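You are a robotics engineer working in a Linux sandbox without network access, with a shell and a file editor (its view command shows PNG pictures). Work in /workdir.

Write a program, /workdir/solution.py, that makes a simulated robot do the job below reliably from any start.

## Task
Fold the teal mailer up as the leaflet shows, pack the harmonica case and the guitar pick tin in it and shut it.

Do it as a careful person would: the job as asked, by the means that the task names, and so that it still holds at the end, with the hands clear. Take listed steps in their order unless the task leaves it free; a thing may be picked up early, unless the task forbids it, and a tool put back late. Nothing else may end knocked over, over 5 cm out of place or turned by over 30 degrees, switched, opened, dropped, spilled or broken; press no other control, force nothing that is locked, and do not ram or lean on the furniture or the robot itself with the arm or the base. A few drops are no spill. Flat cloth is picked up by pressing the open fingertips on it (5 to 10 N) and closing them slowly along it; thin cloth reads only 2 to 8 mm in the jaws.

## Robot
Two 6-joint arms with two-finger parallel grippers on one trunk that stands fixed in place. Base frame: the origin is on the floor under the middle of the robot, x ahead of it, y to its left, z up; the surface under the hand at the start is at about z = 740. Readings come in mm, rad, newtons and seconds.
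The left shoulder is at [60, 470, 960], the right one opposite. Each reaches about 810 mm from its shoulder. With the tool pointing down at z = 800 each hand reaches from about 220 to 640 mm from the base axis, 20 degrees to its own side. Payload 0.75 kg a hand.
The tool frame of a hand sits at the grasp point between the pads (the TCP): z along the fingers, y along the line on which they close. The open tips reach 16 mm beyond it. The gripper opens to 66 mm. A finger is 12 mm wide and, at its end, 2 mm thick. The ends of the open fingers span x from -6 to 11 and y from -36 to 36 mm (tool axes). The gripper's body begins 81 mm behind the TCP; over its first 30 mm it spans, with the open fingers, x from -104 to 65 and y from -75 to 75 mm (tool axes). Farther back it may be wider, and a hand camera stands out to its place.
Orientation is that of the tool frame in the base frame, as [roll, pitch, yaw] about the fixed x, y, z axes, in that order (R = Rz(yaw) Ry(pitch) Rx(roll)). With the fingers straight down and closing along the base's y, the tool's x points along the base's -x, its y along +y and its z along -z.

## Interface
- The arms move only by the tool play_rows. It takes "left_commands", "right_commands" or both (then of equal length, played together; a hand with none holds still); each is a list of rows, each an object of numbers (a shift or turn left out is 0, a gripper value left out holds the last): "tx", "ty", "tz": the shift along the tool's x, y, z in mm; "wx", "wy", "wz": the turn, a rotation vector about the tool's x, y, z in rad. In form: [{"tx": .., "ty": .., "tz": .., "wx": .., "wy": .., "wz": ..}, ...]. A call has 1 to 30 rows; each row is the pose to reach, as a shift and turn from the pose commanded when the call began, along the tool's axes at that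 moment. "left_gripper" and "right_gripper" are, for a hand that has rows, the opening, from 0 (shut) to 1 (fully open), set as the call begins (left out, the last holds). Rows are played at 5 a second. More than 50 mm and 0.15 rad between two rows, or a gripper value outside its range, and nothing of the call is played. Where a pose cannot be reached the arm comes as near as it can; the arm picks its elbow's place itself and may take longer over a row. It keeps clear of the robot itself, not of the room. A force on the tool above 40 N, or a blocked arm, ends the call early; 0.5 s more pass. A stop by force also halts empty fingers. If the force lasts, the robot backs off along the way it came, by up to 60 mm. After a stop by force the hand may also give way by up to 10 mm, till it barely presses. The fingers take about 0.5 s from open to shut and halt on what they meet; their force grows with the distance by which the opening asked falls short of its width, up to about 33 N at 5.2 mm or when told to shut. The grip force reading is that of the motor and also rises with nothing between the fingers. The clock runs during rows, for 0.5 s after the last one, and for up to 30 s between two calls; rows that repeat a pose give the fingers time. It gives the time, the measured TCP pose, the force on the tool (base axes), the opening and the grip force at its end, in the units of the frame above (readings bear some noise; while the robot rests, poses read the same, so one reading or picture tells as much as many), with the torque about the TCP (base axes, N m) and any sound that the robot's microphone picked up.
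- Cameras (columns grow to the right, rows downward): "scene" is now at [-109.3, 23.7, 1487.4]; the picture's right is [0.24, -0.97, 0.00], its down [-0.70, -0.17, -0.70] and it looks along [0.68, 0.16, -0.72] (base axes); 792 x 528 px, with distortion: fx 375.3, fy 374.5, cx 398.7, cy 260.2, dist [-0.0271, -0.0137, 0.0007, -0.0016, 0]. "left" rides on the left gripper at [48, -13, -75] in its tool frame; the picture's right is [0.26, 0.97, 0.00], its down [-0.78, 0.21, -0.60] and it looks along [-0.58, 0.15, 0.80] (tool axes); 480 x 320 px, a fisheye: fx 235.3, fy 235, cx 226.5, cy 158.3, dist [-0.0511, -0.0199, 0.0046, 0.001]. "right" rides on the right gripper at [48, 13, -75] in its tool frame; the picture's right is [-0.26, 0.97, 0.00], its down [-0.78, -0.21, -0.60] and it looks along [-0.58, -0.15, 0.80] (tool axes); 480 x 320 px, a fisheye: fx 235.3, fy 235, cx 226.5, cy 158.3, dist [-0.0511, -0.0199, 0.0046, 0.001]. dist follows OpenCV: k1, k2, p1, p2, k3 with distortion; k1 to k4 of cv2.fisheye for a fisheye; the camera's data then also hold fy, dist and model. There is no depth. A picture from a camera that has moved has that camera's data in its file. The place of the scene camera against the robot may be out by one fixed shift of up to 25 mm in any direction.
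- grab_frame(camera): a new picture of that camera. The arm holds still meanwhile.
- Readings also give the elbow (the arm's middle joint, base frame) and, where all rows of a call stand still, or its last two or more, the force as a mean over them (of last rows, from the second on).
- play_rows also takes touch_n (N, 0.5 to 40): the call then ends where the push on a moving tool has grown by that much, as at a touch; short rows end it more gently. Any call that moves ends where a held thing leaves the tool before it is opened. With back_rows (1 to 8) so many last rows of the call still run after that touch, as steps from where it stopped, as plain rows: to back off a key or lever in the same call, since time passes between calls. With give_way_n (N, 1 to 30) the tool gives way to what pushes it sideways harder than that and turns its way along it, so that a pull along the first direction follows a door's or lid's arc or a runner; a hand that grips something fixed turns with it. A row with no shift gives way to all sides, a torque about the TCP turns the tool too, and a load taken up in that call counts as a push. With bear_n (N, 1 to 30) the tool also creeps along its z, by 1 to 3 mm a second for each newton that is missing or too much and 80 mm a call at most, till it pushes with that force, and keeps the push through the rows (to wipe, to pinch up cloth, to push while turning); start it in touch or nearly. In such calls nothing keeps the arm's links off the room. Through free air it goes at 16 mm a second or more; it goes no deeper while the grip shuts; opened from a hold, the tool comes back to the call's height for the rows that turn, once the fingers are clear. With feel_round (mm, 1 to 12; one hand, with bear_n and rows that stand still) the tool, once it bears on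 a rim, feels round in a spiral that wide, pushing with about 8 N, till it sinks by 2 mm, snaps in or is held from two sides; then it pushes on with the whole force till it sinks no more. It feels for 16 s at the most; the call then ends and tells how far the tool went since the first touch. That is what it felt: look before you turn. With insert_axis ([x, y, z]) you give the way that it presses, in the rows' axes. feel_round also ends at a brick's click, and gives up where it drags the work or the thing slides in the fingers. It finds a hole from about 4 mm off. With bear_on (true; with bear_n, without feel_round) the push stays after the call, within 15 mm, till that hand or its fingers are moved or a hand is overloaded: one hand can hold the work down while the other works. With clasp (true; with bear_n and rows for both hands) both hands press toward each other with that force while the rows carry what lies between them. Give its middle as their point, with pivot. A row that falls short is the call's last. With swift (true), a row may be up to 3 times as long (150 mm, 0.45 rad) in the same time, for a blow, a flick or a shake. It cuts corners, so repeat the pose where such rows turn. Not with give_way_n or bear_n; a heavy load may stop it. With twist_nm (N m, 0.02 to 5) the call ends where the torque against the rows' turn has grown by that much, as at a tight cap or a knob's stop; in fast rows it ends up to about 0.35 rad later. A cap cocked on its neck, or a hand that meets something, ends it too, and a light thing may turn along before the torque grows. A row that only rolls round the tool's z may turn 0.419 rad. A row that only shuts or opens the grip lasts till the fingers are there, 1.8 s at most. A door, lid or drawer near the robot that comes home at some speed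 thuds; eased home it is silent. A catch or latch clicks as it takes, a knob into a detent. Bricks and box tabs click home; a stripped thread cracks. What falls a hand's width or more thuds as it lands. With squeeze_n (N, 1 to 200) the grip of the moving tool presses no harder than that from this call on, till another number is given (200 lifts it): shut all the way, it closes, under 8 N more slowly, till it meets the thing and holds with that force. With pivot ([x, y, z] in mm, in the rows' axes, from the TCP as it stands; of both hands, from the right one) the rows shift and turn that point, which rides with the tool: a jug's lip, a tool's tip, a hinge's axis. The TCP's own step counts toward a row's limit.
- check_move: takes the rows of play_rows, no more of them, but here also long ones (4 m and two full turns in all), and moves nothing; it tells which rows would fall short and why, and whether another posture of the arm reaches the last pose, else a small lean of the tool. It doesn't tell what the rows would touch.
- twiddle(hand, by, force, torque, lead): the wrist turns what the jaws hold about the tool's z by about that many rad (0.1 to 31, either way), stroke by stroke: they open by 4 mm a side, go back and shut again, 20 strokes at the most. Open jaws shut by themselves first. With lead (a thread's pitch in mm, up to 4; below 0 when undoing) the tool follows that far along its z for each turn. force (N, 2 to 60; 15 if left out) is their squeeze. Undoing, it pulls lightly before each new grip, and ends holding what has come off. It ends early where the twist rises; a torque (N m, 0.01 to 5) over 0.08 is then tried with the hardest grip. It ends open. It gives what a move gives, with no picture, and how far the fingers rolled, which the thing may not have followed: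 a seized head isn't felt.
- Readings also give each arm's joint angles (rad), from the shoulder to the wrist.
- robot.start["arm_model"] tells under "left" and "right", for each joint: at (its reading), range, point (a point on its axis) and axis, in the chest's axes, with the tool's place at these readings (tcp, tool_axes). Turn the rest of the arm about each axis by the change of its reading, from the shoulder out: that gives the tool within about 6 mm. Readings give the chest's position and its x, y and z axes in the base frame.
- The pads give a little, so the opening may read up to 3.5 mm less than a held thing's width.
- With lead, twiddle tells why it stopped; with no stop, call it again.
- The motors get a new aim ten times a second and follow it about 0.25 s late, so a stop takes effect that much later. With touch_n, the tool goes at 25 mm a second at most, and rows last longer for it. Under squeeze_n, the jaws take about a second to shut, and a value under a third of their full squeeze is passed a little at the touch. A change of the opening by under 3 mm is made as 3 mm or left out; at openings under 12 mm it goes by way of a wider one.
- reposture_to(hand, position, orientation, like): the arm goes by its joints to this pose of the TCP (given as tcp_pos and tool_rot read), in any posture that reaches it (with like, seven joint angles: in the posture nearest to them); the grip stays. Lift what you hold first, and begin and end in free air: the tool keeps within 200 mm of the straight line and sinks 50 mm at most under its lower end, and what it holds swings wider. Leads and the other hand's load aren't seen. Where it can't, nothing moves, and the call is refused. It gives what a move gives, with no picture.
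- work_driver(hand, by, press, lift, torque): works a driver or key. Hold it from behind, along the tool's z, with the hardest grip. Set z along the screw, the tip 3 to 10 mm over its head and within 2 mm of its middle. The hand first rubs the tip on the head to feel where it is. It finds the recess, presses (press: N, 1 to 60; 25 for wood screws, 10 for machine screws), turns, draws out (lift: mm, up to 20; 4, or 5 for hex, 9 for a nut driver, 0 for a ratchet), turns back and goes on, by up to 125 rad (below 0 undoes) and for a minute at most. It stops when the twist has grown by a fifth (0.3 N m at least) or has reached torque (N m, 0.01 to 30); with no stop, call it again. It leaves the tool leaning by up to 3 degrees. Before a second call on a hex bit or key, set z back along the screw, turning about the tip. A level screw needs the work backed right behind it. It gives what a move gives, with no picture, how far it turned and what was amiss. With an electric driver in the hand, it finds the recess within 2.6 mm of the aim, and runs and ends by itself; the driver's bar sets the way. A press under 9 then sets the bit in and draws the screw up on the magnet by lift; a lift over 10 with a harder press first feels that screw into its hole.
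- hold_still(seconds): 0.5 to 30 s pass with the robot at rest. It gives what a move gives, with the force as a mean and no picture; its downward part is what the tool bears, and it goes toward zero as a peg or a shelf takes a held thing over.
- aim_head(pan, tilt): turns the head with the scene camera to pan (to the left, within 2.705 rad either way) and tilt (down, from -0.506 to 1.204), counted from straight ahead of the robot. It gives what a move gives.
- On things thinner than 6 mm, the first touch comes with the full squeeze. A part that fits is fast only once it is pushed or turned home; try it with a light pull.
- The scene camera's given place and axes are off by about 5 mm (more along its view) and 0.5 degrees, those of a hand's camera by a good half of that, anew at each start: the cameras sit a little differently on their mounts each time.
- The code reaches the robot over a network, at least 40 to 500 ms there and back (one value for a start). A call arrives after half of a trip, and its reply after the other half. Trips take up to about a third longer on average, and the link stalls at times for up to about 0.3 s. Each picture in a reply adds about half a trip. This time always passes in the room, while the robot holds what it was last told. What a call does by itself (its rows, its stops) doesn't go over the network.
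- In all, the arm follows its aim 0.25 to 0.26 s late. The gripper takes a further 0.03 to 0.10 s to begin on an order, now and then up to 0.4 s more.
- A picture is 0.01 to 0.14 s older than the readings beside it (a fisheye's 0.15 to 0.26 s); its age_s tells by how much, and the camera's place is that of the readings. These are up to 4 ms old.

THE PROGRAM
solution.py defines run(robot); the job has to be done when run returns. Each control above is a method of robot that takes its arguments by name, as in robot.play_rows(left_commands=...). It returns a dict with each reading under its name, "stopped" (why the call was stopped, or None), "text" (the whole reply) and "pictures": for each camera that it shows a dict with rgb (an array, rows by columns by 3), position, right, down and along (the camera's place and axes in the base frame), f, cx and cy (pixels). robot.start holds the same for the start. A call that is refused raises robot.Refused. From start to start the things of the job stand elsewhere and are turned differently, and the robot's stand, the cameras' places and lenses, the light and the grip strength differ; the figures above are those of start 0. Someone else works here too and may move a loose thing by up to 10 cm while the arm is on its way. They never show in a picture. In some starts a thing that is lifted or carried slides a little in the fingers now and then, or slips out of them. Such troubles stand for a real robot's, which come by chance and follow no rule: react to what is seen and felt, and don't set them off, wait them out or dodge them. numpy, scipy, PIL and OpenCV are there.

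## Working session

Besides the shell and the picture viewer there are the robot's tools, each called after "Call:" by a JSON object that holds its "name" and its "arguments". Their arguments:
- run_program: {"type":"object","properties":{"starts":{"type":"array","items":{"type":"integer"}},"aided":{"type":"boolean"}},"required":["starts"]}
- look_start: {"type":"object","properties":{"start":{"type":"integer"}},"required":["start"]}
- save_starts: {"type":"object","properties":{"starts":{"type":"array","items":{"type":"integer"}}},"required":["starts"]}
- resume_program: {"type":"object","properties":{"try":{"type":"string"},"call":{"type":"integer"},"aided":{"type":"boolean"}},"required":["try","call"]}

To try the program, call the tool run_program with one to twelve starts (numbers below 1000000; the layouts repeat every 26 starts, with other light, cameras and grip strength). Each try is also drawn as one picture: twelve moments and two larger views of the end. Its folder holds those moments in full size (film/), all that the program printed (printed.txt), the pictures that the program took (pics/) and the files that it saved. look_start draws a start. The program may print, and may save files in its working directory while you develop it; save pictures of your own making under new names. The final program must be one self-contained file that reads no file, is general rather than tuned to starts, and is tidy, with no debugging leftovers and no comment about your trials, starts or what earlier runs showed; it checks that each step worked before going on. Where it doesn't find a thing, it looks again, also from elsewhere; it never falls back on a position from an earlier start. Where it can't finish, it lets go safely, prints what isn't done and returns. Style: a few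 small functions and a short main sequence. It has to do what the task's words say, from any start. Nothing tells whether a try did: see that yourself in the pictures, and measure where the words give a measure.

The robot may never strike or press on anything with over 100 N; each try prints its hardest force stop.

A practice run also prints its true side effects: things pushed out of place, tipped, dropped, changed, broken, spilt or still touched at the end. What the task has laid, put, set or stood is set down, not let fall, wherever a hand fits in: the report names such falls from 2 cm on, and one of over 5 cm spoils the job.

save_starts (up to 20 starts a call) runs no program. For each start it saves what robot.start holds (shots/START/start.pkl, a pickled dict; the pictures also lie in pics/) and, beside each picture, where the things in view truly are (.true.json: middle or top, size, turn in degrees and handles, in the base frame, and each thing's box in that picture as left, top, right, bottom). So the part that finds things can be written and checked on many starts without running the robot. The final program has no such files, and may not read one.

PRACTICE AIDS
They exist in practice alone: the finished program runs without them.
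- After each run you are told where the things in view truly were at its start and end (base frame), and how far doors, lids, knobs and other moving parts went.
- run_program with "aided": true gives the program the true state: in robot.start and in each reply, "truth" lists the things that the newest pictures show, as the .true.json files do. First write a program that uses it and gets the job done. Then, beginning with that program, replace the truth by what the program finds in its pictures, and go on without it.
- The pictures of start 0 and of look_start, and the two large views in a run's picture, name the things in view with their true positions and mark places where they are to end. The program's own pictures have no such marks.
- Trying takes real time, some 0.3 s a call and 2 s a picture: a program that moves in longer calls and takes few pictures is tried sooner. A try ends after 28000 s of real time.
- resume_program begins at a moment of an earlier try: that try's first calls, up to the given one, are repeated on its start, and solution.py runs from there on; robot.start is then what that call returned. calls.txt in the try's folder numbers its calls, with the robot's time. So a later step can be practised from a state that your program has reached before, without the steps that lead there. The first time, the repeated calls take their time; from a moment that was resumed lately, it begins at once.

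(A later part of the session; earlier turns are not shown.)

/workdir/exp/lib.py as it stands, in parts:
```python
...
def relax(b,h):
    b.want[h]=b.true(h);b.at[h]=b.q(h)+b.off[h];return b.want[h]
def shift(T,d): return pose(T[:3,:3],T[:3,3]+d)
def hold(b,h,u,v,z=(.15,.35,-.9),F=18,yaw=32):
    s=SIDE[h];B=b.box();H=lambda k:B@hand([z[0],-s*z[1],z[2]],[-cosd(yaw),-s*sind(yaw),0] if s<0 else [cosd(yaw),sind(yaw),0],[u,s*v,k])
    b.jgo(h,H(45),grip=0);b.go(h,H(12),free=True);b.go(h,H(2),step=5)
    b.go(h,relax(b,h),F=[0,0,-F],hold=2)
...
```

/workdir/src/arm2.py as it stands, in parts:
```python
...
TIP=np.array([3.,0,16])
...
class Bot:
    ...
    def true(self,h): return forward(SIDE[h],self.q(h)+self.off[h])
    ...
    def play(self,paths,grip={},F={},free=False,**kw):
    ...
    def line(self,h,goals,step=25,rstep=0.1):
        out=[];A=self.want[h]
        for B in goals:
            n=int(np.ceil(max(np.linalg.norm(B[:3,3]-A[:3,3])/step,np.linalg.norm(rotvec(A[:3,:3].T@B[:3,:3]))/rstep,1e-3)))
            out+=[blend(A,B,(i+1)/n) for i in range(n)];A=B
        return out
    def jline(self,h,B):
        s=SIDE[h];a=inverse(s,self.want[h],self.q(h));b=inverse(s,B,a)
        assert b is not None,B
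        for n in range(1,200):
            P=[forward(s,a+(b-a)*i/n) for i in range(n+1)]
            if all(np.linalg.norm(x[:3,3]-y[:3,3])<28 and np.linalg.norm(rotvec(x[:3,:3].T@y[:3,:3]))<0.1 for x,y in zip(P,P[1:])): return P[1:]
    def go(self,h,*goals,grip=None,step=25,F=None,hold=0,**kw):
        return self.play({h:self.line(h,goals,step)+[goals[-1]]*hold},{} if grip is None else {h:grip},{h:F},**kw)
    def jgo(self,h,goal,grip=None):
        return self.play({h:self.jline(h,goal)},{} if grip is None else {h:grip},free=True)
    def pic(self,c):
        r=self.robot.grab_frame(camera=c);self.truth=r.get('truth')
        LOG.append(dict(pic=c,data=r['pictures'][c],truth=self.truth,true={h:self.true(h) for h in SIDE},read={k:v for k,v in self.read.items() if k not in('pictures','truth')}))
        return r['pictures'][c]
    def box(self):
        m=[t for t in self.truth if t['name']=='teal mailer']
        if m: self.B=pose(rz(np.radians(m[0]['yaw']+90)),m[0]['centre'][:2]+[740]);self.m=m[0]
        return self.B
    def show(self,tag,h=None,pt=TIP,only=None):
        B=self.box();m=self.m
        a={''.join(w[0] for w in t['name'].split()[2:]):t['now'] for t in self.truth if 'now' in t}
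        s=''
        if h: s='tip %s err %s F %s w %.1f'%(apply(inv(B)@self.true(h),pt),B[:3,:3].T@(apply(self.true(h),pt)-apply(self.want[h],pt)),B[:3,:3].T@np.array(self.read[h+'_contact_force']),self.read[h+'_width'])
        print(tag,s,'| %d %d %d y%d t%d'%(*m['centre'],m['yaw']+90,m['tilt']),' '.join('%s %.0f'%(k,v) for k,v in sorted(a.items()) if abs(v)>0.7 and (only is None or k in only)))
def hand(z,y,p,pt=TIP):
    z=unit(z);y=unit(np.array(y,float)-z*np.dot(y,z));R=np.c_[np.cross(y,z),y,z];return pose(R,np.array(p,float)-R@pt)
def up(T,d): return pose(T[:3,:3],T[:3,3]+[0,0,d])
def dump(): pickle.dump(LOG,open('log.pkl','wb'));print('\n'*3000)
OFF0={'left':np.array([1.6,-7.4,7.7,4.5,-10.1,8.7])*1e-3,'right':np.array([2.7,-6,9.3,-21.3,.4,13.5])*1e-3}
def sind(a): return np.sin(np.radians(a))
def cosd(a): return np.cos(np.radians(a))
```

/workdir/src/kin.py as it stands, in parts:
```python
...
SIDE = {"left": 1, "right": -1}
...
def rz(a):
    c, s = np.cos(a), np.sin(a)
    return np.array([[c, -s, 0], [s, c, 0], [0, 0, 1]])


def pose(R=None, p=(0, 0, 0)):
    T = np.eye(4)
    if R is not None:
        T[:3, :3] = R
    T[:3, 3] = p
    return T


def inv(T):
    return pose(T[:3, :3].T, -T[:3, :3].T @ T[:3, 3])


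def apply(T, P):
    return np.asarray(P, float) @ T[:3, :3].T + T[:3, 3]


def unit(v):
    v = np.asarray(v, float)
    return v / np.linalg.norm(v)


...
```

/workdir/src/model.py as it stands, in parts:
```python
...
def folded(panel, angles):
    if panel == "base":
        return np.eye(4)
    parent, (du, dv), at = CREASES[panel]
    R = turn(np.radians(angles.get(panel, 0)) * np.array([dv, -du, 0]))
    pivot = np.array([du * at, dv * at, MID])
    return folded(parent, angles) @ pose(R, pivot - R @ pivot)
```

Call:
{"name": "run_program", "arguments": {"starts": [0], "aided": true}}

```text
start 0: the program ran to its end; ended at 21 s after 13 calls; force stops 0; side effects: parcel is still touched; picture: runs/021_start0/film.png
truly, at the start (base frame, mm): teal mailer middle [358.0, 16.0, 741.0], turned -89.0 degrees; harmonica case middle [367.0, 301.0, 751.0], turned -97.0 degrees; teal mailer inside top [362.0, 16.0, 743.0], turned -89.0 degrees; guitar pick tin middle [395.0, -320.0, 749.0], turned -50.0 degrees; teal mailer right inner wall middle [362.0, -176.0, 741.0], turned to 0.0 degrees (shut 90.0, open 0.0); teal mailer right wall top middle [361.0, -141.0, 741.0], turned to 0.0 degrees (shut 90.0, open 0.0); teal mailer left wall top middle [355.0, 173.0, 741.0], turned to 0.0 degrees (shut 90.0, open 0.0); teal mailer left outer wall middle [356.0, 137.0, 741.0], turned to -0.0 degrees (shut 90.0, open 0.0); teal mailer left front ear middle [271.0, 123.0, 741.0], turned to -0.0 degrees (shut 90.0, open 0.0); teal mailer left inner wall middle [354.0, 208.0, 741.0], turned to 0.0 degrees (shut 90.0, open 0.0); teal mailer right outer wall middle [361.0, -105.0, 741.0], turned to -0.0 degrees (shut 90.0, open 0.0); teal mailer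 right back ear middle [445.0, -91.0, 741.0], turned to 0.0 degrees (shut 90.0, open 0.0); teal mailer left back ear middle [441.0, 127.0, 741.0], turned to 0.0 degrees (shut 90.0, open 0.0); teal mailer right front ear middle [275.0, -94.0, 741.0], turned to -0.0 degrees (shut 90.0, open 0.0); teal mailer front wall middle [272.0, 14.0, 741.0], turned to 0.0 degrees (shut 90.0, open 0.0); teal mailer back wall middle [445.0, 18.0, 741.0], turned to -0.0 degrees (shut 90.0, open 0.0)
truly, at the end (base frame, mm): teal mailer middle [360.0, 18.0, 741.0], turned -89.0 degrees; harmonica case middle [367.0, 301.0, 751.0], turned -97.0 degrees; teal mailer inside top [364.0, 18.0, 743.0], turned -89.0 degrees; guitar pick tin middle [395.0, -320.0, 749.0], turned -50.0 degrees; teal mailer left lid wing middle [530.0, 122.0, 742.0], turned to 0.0 degrees (shut 90.0, open 0.0); teal mailer right outer wall middle [362.0, -103.0, 742.0], turned to 0.0 degrees (shut 90.0, open 0.0); teal mailer back wall middle [447.0, 20.0, 742.0], turned to 0.0 degrees (shut 90.0, open 0.0); teal mailer right back ear middle [447.0, -89.0, 742.0], turned to 0.0 degrees (shut 90.0, open 0.0); teal mailer right wall top middle [363.0, -139.0, 742.0], turned to -0.0 degrees (shut 90.0, open 0.0); teal mailer front wall middle [274.0, 17.0, 742.0], turned to 0.0 degrees (shut 90.0, open 0.0); teal mailer right front ear middle [277.0, -92.0, 742.0], turned to 0.0 degrees (shut 90.0, open 0.0); teal mailer left back ear middle [443.0, 129.0, 742.0], turned to 0.0 degrees (shut 90.0, open 0.0); teal mailer lid middle [532.0, 21.0, 742.0], turned to -0.0 degrees (shut 90.0, open 0.0); teal mailer tuck flap middle [613.0, 23.0, 741.0], turned to 0.0 degrees (shut 90.0, open 0.0); teal mailer right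 inner wall middle [364.0, -174.0, 742.0], turned to -0.0 degrees (shut 90.0, open 0.0); teal mailer right lid wing middle [533.0, -80.0, 742.0], turned to 0.0 degrees (shut 90.0, open 0.0)
truly, parts that move: teal mailer right inner wall turns from 90 (shut) to 0 (open) degrees: 0 at the start, 0 to 0 on the way, -0 at the end; teal mailer right wall top turns from 90 (shut) to 0 (open) degrees: 0 at the start, 0 to 0 on the way, -0 at the end; teal mailer left wall top turns from 90 (shut) to 0 (open) degrees: 0 at the start, 0 to 0 on the way, 0 at the end; teal mailer left outer wall turns from 90 (shut) to 0 (open) degrees: -0 at the start, -0 to -0 on the way, 0 at the end; teal mailer left front ear turns from 90 (shut) to 0 (open) degrees: -0 at the start, -0 to -0 on the way, 0 at the end; teal mailer left inner wall turns from 90 (shut) to 0 (open) degrees: 0 at the start, 0 to 0 on the way, 0 at the end; teal mailer right outer wall turns from 90 (shut) to 0 (open) degrees: -0 at the start, -0 to -0 on the way, 0 at the end; teal mailer right back ear turns from 90 (shut) to 0 (open) degrees: 0 at the start, 0 to 0 on the way, 0 at the end
```

```bash
cd /workdir; ./last 6 | cut -c1-170
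```

```text
/workdir/runs/021_start0
wing low tip [182.7 135.5   1.6] err [-0.3 -0.7  2.3] F [-0.2 -0.1  9.9] w 65.9 | 360 18 741 y1 t0 
   in tip [181.3 132.6   1.5] err [-1.4  0.4 -0. ] F [-1.8  7.3  3.9] w 65.9 | 360 18 741 y1 t0 
   up tip [164.8 105.   36.5] err [-15.2 -15.7  -5.4] F [-5.1  3.7  0.7] w 65.9 | 360 18 741 y1 t0 
   off  | 360 18 741 y1 t0 
  | 360 18 741 y1 t0 
```

View /workdir/v/a.png

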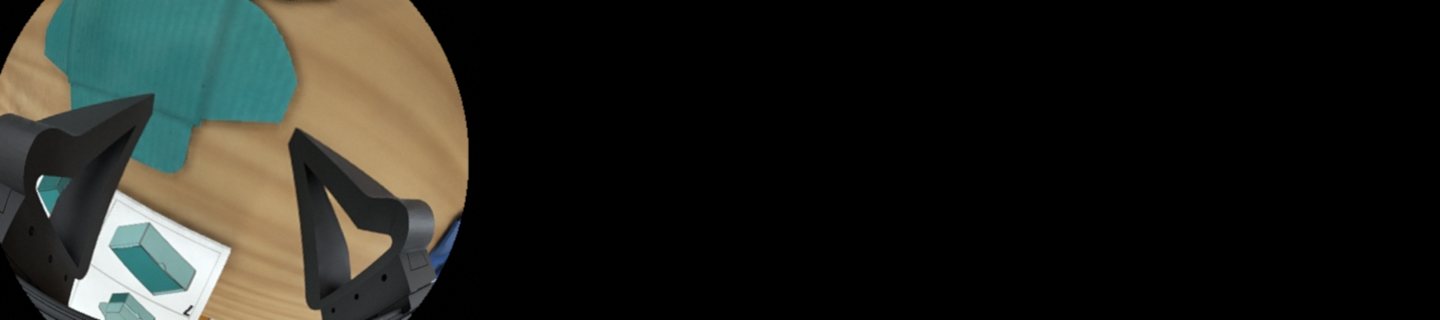

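```bash
cd /workdir; cat >> exp/lib.py <<'EOF'
def flat(x,y,a): return pose(rz(a),[x,y,740])
def xya(B): return np.array([B[0,3],B[1,3],np.arctan2(B[1,0],B[0,0])])
def drag(b,goal,at=(0,125),down=5,mu=.45):
    B=b.box();P={h:np.array([at[0],s*at[1],3.]) for h,s in SIDE.items()}
    O={h:hand([.1,-.25*s,-.95],[.8,.6*s,0] if s>0 else [-.8,.6,0],[0,0,0]) for h,s in SIDE.items()}
    T=lambda h,B,dz=0:shift(O[h],apply(B,P[h])+[0,0,dz])
    b.play({h:b.jline(h,T(h,B,40)) for h in SIDE},{h:0 for h in SIDE},free=True)
    b.play({h:b.line(h,[T(h,B,9)]) for h in SIDE},free=True);b.play({h:b.line(h,[T(h,B,-1)],4) for h in SIDE})
    for h in SIDE: P[h]=apply(inv(B),apply(relax(b,h),TIP))
    now=xya(B);goal=np.array(goal,float);aim=goal.copy()
    for it in range(4):
        n=int(max(np.linalg.norm(apply(flat(*aim),P[h])-apply(flat(*now),P[h])) for h in SIDE)/10)+1
        path=[flat(*(now+(aim-now)*k/n)) for k in range(n+1)]
        F={h:[np.r_[mu*(down+3)*unit(apply(c,P[h])-apply(a,P[h]))[:2],-down] for a,c in zip(path,path[1:])] for h in SIDE}
        b.play({h:[T(h,c) for c in path] for h in SIDE},F={h:[[0,0,-down]]+F[h] for h in SIDE})
        l,r=[apply(relax(b,h),TIP) for h in SIDE];d=P['left']-P['right'];a=np.arctan2((l-r)[1],(l-r)[0])-np.arctan2(d[1],d[0])
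        now=np.r_[((l+r)/2-rz(a)@(P['left']+P['right'])/2)[:2],a];b.show('drag %s'%(now*[1,1,57.3]),'left')
        if (np.abs(now-goal)<[4,4,.02]).all(): break
    b.play({h:[b.want[h]]*2 for h in SIDE},F={h:[0,0,0] for h in SIDE});b.play({h:b.line(h,[up(b.want[h],50)]) for h in SIDE},free=True);b.show('dragged')
def angle(b,key): return ([t['now'] for t in b.truth if t['name']=='teal mailer '+key]+[-99])[0]
EOF
cat > exp/e12.py <<'EOF'
def test(b,h,panel,key,p,n,top,N,tilt,down,rows,N0,first=False):
    B=b.box();n=unit([n[0],n[1],0]);A=np.array([3,33.,16]);e=np.zeros(3)
    def T(out,hgt,a=0): return B@hand(-sind(tilt)*n-cosd(tilt)*Z,cosd(tilt)*n-sind(tilt)*Z,apply(folded(panel,{panel:a}),np.r_[p,hgt]+out*n)+e,A)
    if first: b.jgo(h,T(4,45),grip=1);b.pic(h)
    b.go(h,T(4,10),free=True);b.go(h,T(4,-.7),step=4)
    tip=lambda:apply(inv(B)@b.true(h),A)
    t0=tip();a0=angle(b,key);e=apply(inv(B)@relax(b,h),A)-np.r_[p,0];e-=n*(e@n)
    push=lambda a,N:B[:3,:3]@folded(panel,{panel:a})[:3,:3]@(-N*n)
    b.go(h,T(0,0),F=push(0,N0)+[0,0,-down],hold=2);t1=tip();f=b.read[h+'_contact_force']
    e=apply(inv(B)@relax(b,h),A)-np.r_[p,0]
    al=top*(np.arange(1,rows+1)/rows)
    b.play({h:[T(0,0,a) for a in al]},F={h:[push(a,N) for a in al]});a1=angle(b,key);t2=tip()
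    b.go(h,T(12,.5,top),F=[0,0,0])
    print('N',N0,N,'tilt',tilt,'down',down,'rows',rows,t0[1:],t1[1:],f,t2,'ang %.1f > %.1f'%(a0,a1),b.m['centre'][:2],b.m['yaw'])
def run(robot):
  try:
    b=Bot(robot,OFF0)
    drag(b,(322,0,0))
    b.jgo('left',shift(b.want['left'],[60,60,0]))
    hold(b,'right',20,45);first=True
    for N0,N,down,rows in ((5.5,5.5,1,3),(8,5.5,1,3),(8,5.5,4,3),(8,5.5,1,2),(8,5.5,1,6),(4,4,-2,3)):
      for tilt in (4,15,25):
        test(b,'left','left wing','left lid wing',(183,132.2),(0,1),18,N,tilt,down,rows,N0,first=first);first=False
  finally: dump()
EOF
./dr exp/e12.py
```

```text
   [call 16] {'r table': -3.88} r[ 0.9  0.8  1.6  0.3  0.5 -0.4]
   [call 19] {'l limit1': 0.12} l[0.6 1.1 0.7 0.1 1.3 0.6]
   [call 20] {'l limit1': 0.1} l[0.6 1.1 0.7 0.1 1.3 0.6]
   [call 21] {'l limit1': 0.08} l[0.7 1.1 0.7 0.1 1.3 0.6]
   [call 22] {'l limit1': 0.08, 'l elbow': 0.42} l[0.7 1.1 0.6 0.1 1.3 0.7]
   [call 34] {'l limit1': 0.12} l[0.6 1.1 0.7 0.1 1.3 0.6]
   [call 35] {'l limit1': 0.1} l[0.6 1.1 0.7 0.1 1.3 0.6]
   [call 36] {'l limit1': 0.08} l[0.7 1.1 0.7 0.1 1.3 0.6]
   [call 37] {'l limit1': 0.07, 'l elbow': 0.4} l[0.7 1.1 0.6 0.1 1.3 0.7]
   [call 49] {'l limit1': 0.12} l[0.6 1.1 0.7 0.1 1.3 0.6]
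   [call 50] {'l limit1': 0.1} l[0.6 1.1 0.7 0.1 1.3 0.6]
   [call 51] {'l limit1': 0.08} l[0.7 1.1 0.7 0.1 1.3 0.6]
   [call 52] {'l limit1': 0.12, 'l elbow': 0.44} l[0.7 1.1 0.6 0.1 1.3 0.7]
   [call 64] {'l limit1': 0.12} l[0.6 1.1 0.7 0.1 1.3 0.6]
   [call 65] {'l limit1': 0.1} l[0.6 1.1 0.7 0.1 1.3 0.6]
   [call 66] {'l limit1': 0.08} l[0.7 1.1 0.7 0.1 1.3 0.6]
   [call 67] {'l limit1': 0.08, 'l elbow': 0.4} l[0.7 1.1 0.6 0.1 1.3 0.7]
   [call 79] {'l limit1': 0.12} l[0.6 1.1 0.7 0.1 1.3 0.6]
   [call 80] {'l limit1': 0.1} l[0.6 1.1 0.7 0.1 1.3 0.6]
   [call 81] {'l limit1': 0.08} l[0.7 1.1 0.7 0.1 1.3 0.6]
   [call 82] {'l limit1': 0.07, 'l elbow': 0.4} l[0.7 1.1 0.6 0.1 1.3 0.7]
   [call 94] {'l limit1': 0.12} l[0.6 1.1 0.7 0.1 1.3 0.6]
   [call 95] {'l limit1': 0.1} l[0.6 1.1 0.7 0.1 1.3 0.6]
   [call 96] {'l limit1': 0.08} l[0.6 1.1 0.7 0.1 1.3 0.6]
   [call 97] {'l limit1': 0.08, 'l elbow': 0.4} l[0.7 1.1 0.6 0.1 1.4 0.6]
ok 108 calls 294 rows
```

Call:
{"name": "run_program", "arguments": {"starts": [0], "aided": true}}

```text
start 0: the program crashed; ended at 102 s after 75 calls; force stops 0; side effects: parcel is still touched; picture: runs/022_start0/film.png
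truly, at the start (base frame, mm): teal mailer middle [358.0, 16.0, 741.0], turned -89.0 degrees; harmonica case middle [367.0, 301.0, 751.0], turned -97.0 degrees; teal mailer inside top [362.0, 16.0, 743.0], turned -89.0 degrees; guitar pick tin middle [395.0, -320.0, 749.0], turned -50.0 degrees; teal mailer right inner wall middle [362.0, -176.0, 741.0], turned to 0.0 degrees (shut 90.0, open 0.0); teal mailer right wall top middle [361.0, -141.0, 741.0], turned to 0.0 degrees (shut 90.0, open 0.0); teal mailer left wall top middle [355.0, 173.0, 741.0], turned to 0.0 degrees (shut 90.0, open 0.0); teal mailer left outer wall middle [356.0, 137.0, 741.0], turned to -0.0 degrees (shut 90.0, open 0.0); teal mailer left front ear middle [271.0, 123.0, 741.0], turned to -0.0 degrees (shut 90.0, open 0.0); teal mailer left inner wall middle [354.0, 208.0, 741.0], turned to 0.0 degrees (shut 90.0, open 0.0); teal mailer right outer wall middle [361.0, -105.0, 741.0], turned to -0.0 degrees (shut 90.0, open 0.0); teal mailer right back ear middle [445.0, -91.0, 741.0], turned to 0.0 degrees (shut 90.0, open 0.0); teal mailer left back ear middle [441.0, 127.0, 741.0], turned to 0.0 degrees (shut 90.0, open 0.0); teal mailer right front ear middle [275.0, -94.0, 741.0], turned to -0.0 degrees (shut 90.0, open 0.0); teal mailer front wall middle [272.0, 14.0, 741.0], turned to 0.0 degrees (shut 90.0, open 0.0); teal mailer back wall middle [445.0, 18.0, 741.0], turned to -0.0 degrees (shut 90.0, open 0.0)
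truly, at the end (base frame, mm): teal mailer middle [335.0, 3.0, 741.0], turned -97.0 degrees; harmonica case middle [367.0, 301.0, 751.0], turned -97.0 degrees; teal mailer inside top [339.0, 3.0, 743.0], turned -97.0 degrees; guitar pick tin middle [395.0, -320.0, 749.0], turned -50.0 degrees; teal mailer left lid wing middle [518.0, 82.0, 742.0], turned to 0.8 degrees (shut 90.0, open 0.0); teal mailer right outer wall middle [320.0, -117.0, 742.0], turned to 0.0 degrees (shut 90.0, open 0.0); teal mailer back wall middle [421.0, -8.0, 742.0], turned to 0.0 degrees (shut 90.0, open 0.0); teal mailer right back ear middle [406.0, -115.0, 742.0], turned to 0.0 degrees (shut 90.0, open 0.0); teal mailer left back ear middle [433.0, 100.0, 742.0], turned to 0.0 degrees (shut 90.0, open 0.0); teal mailer front wall middle [250.0, 14.0, 742.0], turned to 0.0 degrees (shut 90.0, open 0.0); teal mailer right wall top middle [315.0, -152.0, 742.0], turned to 0.1 degrees (shut 90.0, open 0.0); teal mailer right front ear middle [237.0, -94.0, 742.0], turned to 0.0 degrees (shut 90.0, open 0.0); teal mailer lid middle [505.0, -18.0, 742.0], turned to -0.0 degrees (shut 90.0, open 0.0); teal mailer tuck flap middle [586.0, -29.0, 742.0], turned to 0.0 degrees (shut 90.0, open 0.0); teal mailer right inner wall middle [311.0, -187.0, 742.0], turned to -0.0 degrees (shut 90.0, open 0.0); teal mailer right lid wing middle [493.0, -119.0, 742.0], turned to 0.0 degrees (shut 90.0, open 0.0)
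truly, parts that move: teal mailer right inner wall turns from 90 (shut) to 0 (open) degrees: 0 at the start, 0 to 0 on the way, -0 at the end; teal mailer right wall top turns from 90 (shut) to 0 (open) degrees: 0 at the start, 0 to 0.1 on the way, 0.1 at the end; teal mailer left wall top turns from 90 (shut) to 0 (open) degrees: 0 at the start, 0 to 0.1 on the way, 0.1 at the end; teal mailer left outer wall turns from 90 (shut) to 0 (open) degrees: -0 at the start, -0 to -0 on the way, -0 at the end; teal mailer left front ear turns from 90 (shut) to 0 (open) degrees: -0 at the start, -0 to -0 on the way, 0 at the end; teal mailer left inner wall turns from 90 (shut) to 0 (open) degrees: 0 at the start, 0 to 0 on the way, 0 at the end; teal mailer right outer wall turns from 90 (shut) to 0 (open) degrees: -0 at the start, -0 to -0 on the way, 0 at the end; teal mailer right back ear turns from 90 (shut) to 0 (open) degrees: 0 at the start, 0 to 0 on the way, 0 at the end























































































































































































































































































































































































































































































































































































































































































































































































































































































































































































































































































































































































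Traceback (most recent call last):
  File "solution.py", line 291, in run
    test(b,'left','left wing','left lid wing',(183,132.2),(0,1),18,N,tilt,down,rows,N0,first=first);first=False
    ~~~~^^^^^^^^^^^^^^^^^^^^^^^^^^^^^^^^^^^^^^^^^^^^^^^^^^^^^^^^^^^^^^^^^^^^^^^^^^^^^^^^^^^^^^^^^^^
  File "solution.py", line 273, in test
    b.go(h,T(4,10),free=True);b.go(h,T(4,-.7),step=4)
    ~~~~^^^^^^^^^^^^^^^^^^^^^
  File "solution.py", line 202, in go
    return self.play({h:self.line(h,goals,step)+[goals[-1]]*hold},{} if grip is None else {h:grip},{h:F},**kw)
           ~~~~~~~~~^^^^^^^^^^^^^^^^^^^^^^^^^^^^^^^^^^^^^^^^^^^^^^^^^^^^^^^^^^^^^^^^^^^^^^^^^^^^^^^^^^^^^^^^^^
  File "solution.py", line 162, in play
    paths={h:self.comp(h,list(p)+[p[-1]]*(n-len(p)),F.get(h)) for h,p in paths.items()}
             ~~~~~~~~~^^^^^^^^^^^^^^^^^^^^^^^^^^^^^^^^^^^^^^^
  File "solution.py", line 153, in comp
    assert q is not None and (q>Q_LOW).all() and (q<Q_HIGH).all(),(h,T[:3,3],q)
           ^^^^^^^^^^^^^^^^^^^^^^^^^^^^^^^^^^^^^^^^^^^^^^^^^^^^^^
AssertionError: ('left', array([532.3,  84. , 768.3]), array([0.7, 1.3, 0.4, 0.1, 1.4, 0.5]))
```

```bash
cd /workdir; ./last 6 | cut -c1-170
```

```text
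/workdir/runs/022_start0
drag [318.   -0.9   0.4] tip [ -9.2 120.5   4.5] err [0. 0. 0.] F [ 3.7 -0.6  2.9] w 0.0 | 328 2 741 y1 t0 
dragged  | 327 2 742 y1 t0 
N 5.5 5.5 tilt 4 down 1 rows 3 [135.8   1. ] [130.3   1. ] [-5.2, 10.0, 3.4] [181.1 128.3  14.7] ang 0.0 > 11.1 [329.0, 4.0] -89.0
N 5.5 5.5 tilt 15 down 1 rows 3 [136.    1.5] [131.8   1.2] [-2.9, 9.4, 3.6] [163.8 106.5  17.5] ang -0.2 > -0.1 [329.0, 4.0] -90.0
N 5.5 5.5 tilt 25 down 1 rows 3 [137.   2.] [130.6   1.8] [-2.8, 7.3, 5.5] [162.3 105.4  18.3] ang -0.1 > 0.5 [329.0, 4.0] -90.0
N 8 5.5 tilt 4 down 1 rows 3 [136.1   1. ] [129.3   0.9] [-5.0, 13.2, 3.5] [185.4 126.8  16.4] ang 0.5 > 11.4 [330.0, 4.0] -91.0
N 8 5.5 tilt 15 down 1 rows 3 [136.7   1.5] [129.    1.2] [-3.5, 11.1, 3.0] [180.  127.5  15.4] ang -0.4 > 13.2 [331.0, 4.0] -92.0
N 8 5.5 tilt 25 down 1 rows 3 [135.6   1.9] [130.2   1.8] [8.4, 3.9, -1.6] [181.2 129.   15. ] ang -0.4 > 11.6 [331.0, 4.0] -93.0
N 8 5.5 tilt 4 down 4 rows 3 [136.7   1. ] [130.9   0.5] [-3.8, 13.4, 5.9] [166.6 101.9  19.2] ang -0.1 > -0.1 [332.0, 3.0] -93.0
N 8 5.5 tilt 15 down 4 rows 3 [134.1   1.6] [132.2   1.2] [-5.0, 12.7, 6.9] [167.5  99.7  20.5] ang -0.1 > 0.4 [332.0, 3.0] -94.0
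N 8 5.5 tilt 25 down 4 rows 3 [135.8   1.9] [130.1   1.7] [-2.9, 10.8, 10.5] [165.6 101.7  21.1] ang 0.4 > 0.5 [333.0, 3.0] -94.0
N 8 5.5 tilt 4 down 1 rows 2 [136.    0.8] [131.4   0.8] [5.7, 6.1, 9.0] [183.2 128.5  14.9] ang 0.5 > 12.4 [333.0, 3.0] -95.0
N 8 5.5 tilt 15 down 1 rows 2 [134.9   1.3] [130.    1.3] [11.0, 2.8, -2.0] [176.1 117.9  18.3] ang 0.0 > -0.1 [334.0, 3.0] -96.0
N 8 5.5 tilt 25 down 1 rows 2 [136.3   2. ] [132.    1.6] [-2.9, 11.0, 1.7] [165.1  96.7  20.4] ang -0.1 > 0.8 [335.0, 3.0] -97.0
Traceback (most recent call last):
  File "solution.py", line 291, in run
    test(b,'left','left wing','left lid wing',(183,132.2),(0,1),18,N,tilt,down,rows,N0,first=first);first=False
    ~~~~^^^^^^^^^^^^^^^^^^^^^^^^^^^^^^^^^^^^^^^^^^^^^^^^^^^^^^^^^^^^^^^^^^^^^^^^^^^^^^^^^^^^^^^^^^^
  File "solution.py", line 273, in test
    b.go(h,T(4,10),free=True);b.go(h,T(4,-.7),step=4)
    ~~~~^^^^^^^^^^^^^^^^^^^^^
  File "solution.py", line 202, in go
    return self.play({h:self.line(h,goals,step)+[goals[-1]]*hold},{} if grip is None else {h:grip},{h:F},**kw)
           ~~~~~~~~~^^^^^^^^^^^^^^^^^^^^^^^^^^^^^^^^^^^^^^^^^^^^^^^^^^^^^^^^^^^^^^^^^^^^^^^^^^^^^^^^^^^^^^^^^^
  File "solution.py", line 162, in play
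    paths={h:self.comp(h,list(p)+[p[-1]]*(n-len(p)),F.get(h)) for h,p in paths.items()}
             ~~~~~~~~~^^^^^^^^^^^^^^^^^^^^^^^^^^^^^^^^^^^^^^^
  File "solution.py", line 153, in comp
    assert q is not None and (q>Q_LOW).all() and (q<Q_HIGH).all(),(h,T[:3,3],q)
           ^^^^^^^^^^^^^^^^^^^^^^^^^^^^^^^^^^^^^^^^^^^^^^^^^^^^^^
AssertionError: ('left', array([532.3,  84. , 768.3]), array([0.7, 1.3, 0.4, 0.1, 1.4, 0.5]))
```

```bash
cd /workdir && ls . src exp runs | head -120
```

```text
.:
__pycache__
an1.py
an2.py
an3.py
an4.py
an5.py
an6.py
an7.py
an8.py
dr
dry.py
exp
flat.py
geo.py
last
mk
pics
rect.py
runs
shots
solution.py
src
start0
track.pkl
v

exp:
e1.py
e10.py
e11.py
e12.py
e2.py
e3.py
e4.py
e5.py
e6.py
e7.py
e8.py
e9.py
lib.py

runs:
003_start0
004_start0
004_start5
005_start0
006_start0
007_start0
008_start0
009_start0
010_start0
011_start0
012_start0
013_start0
014_start0
014_start1
014_start2
015_start0
016_start0
017_start0
018_start0
019_start0
020_start0
021_start0
022_start0

src:
arm0.py
arm1.py
arm2.py
kin.py
model.py
```

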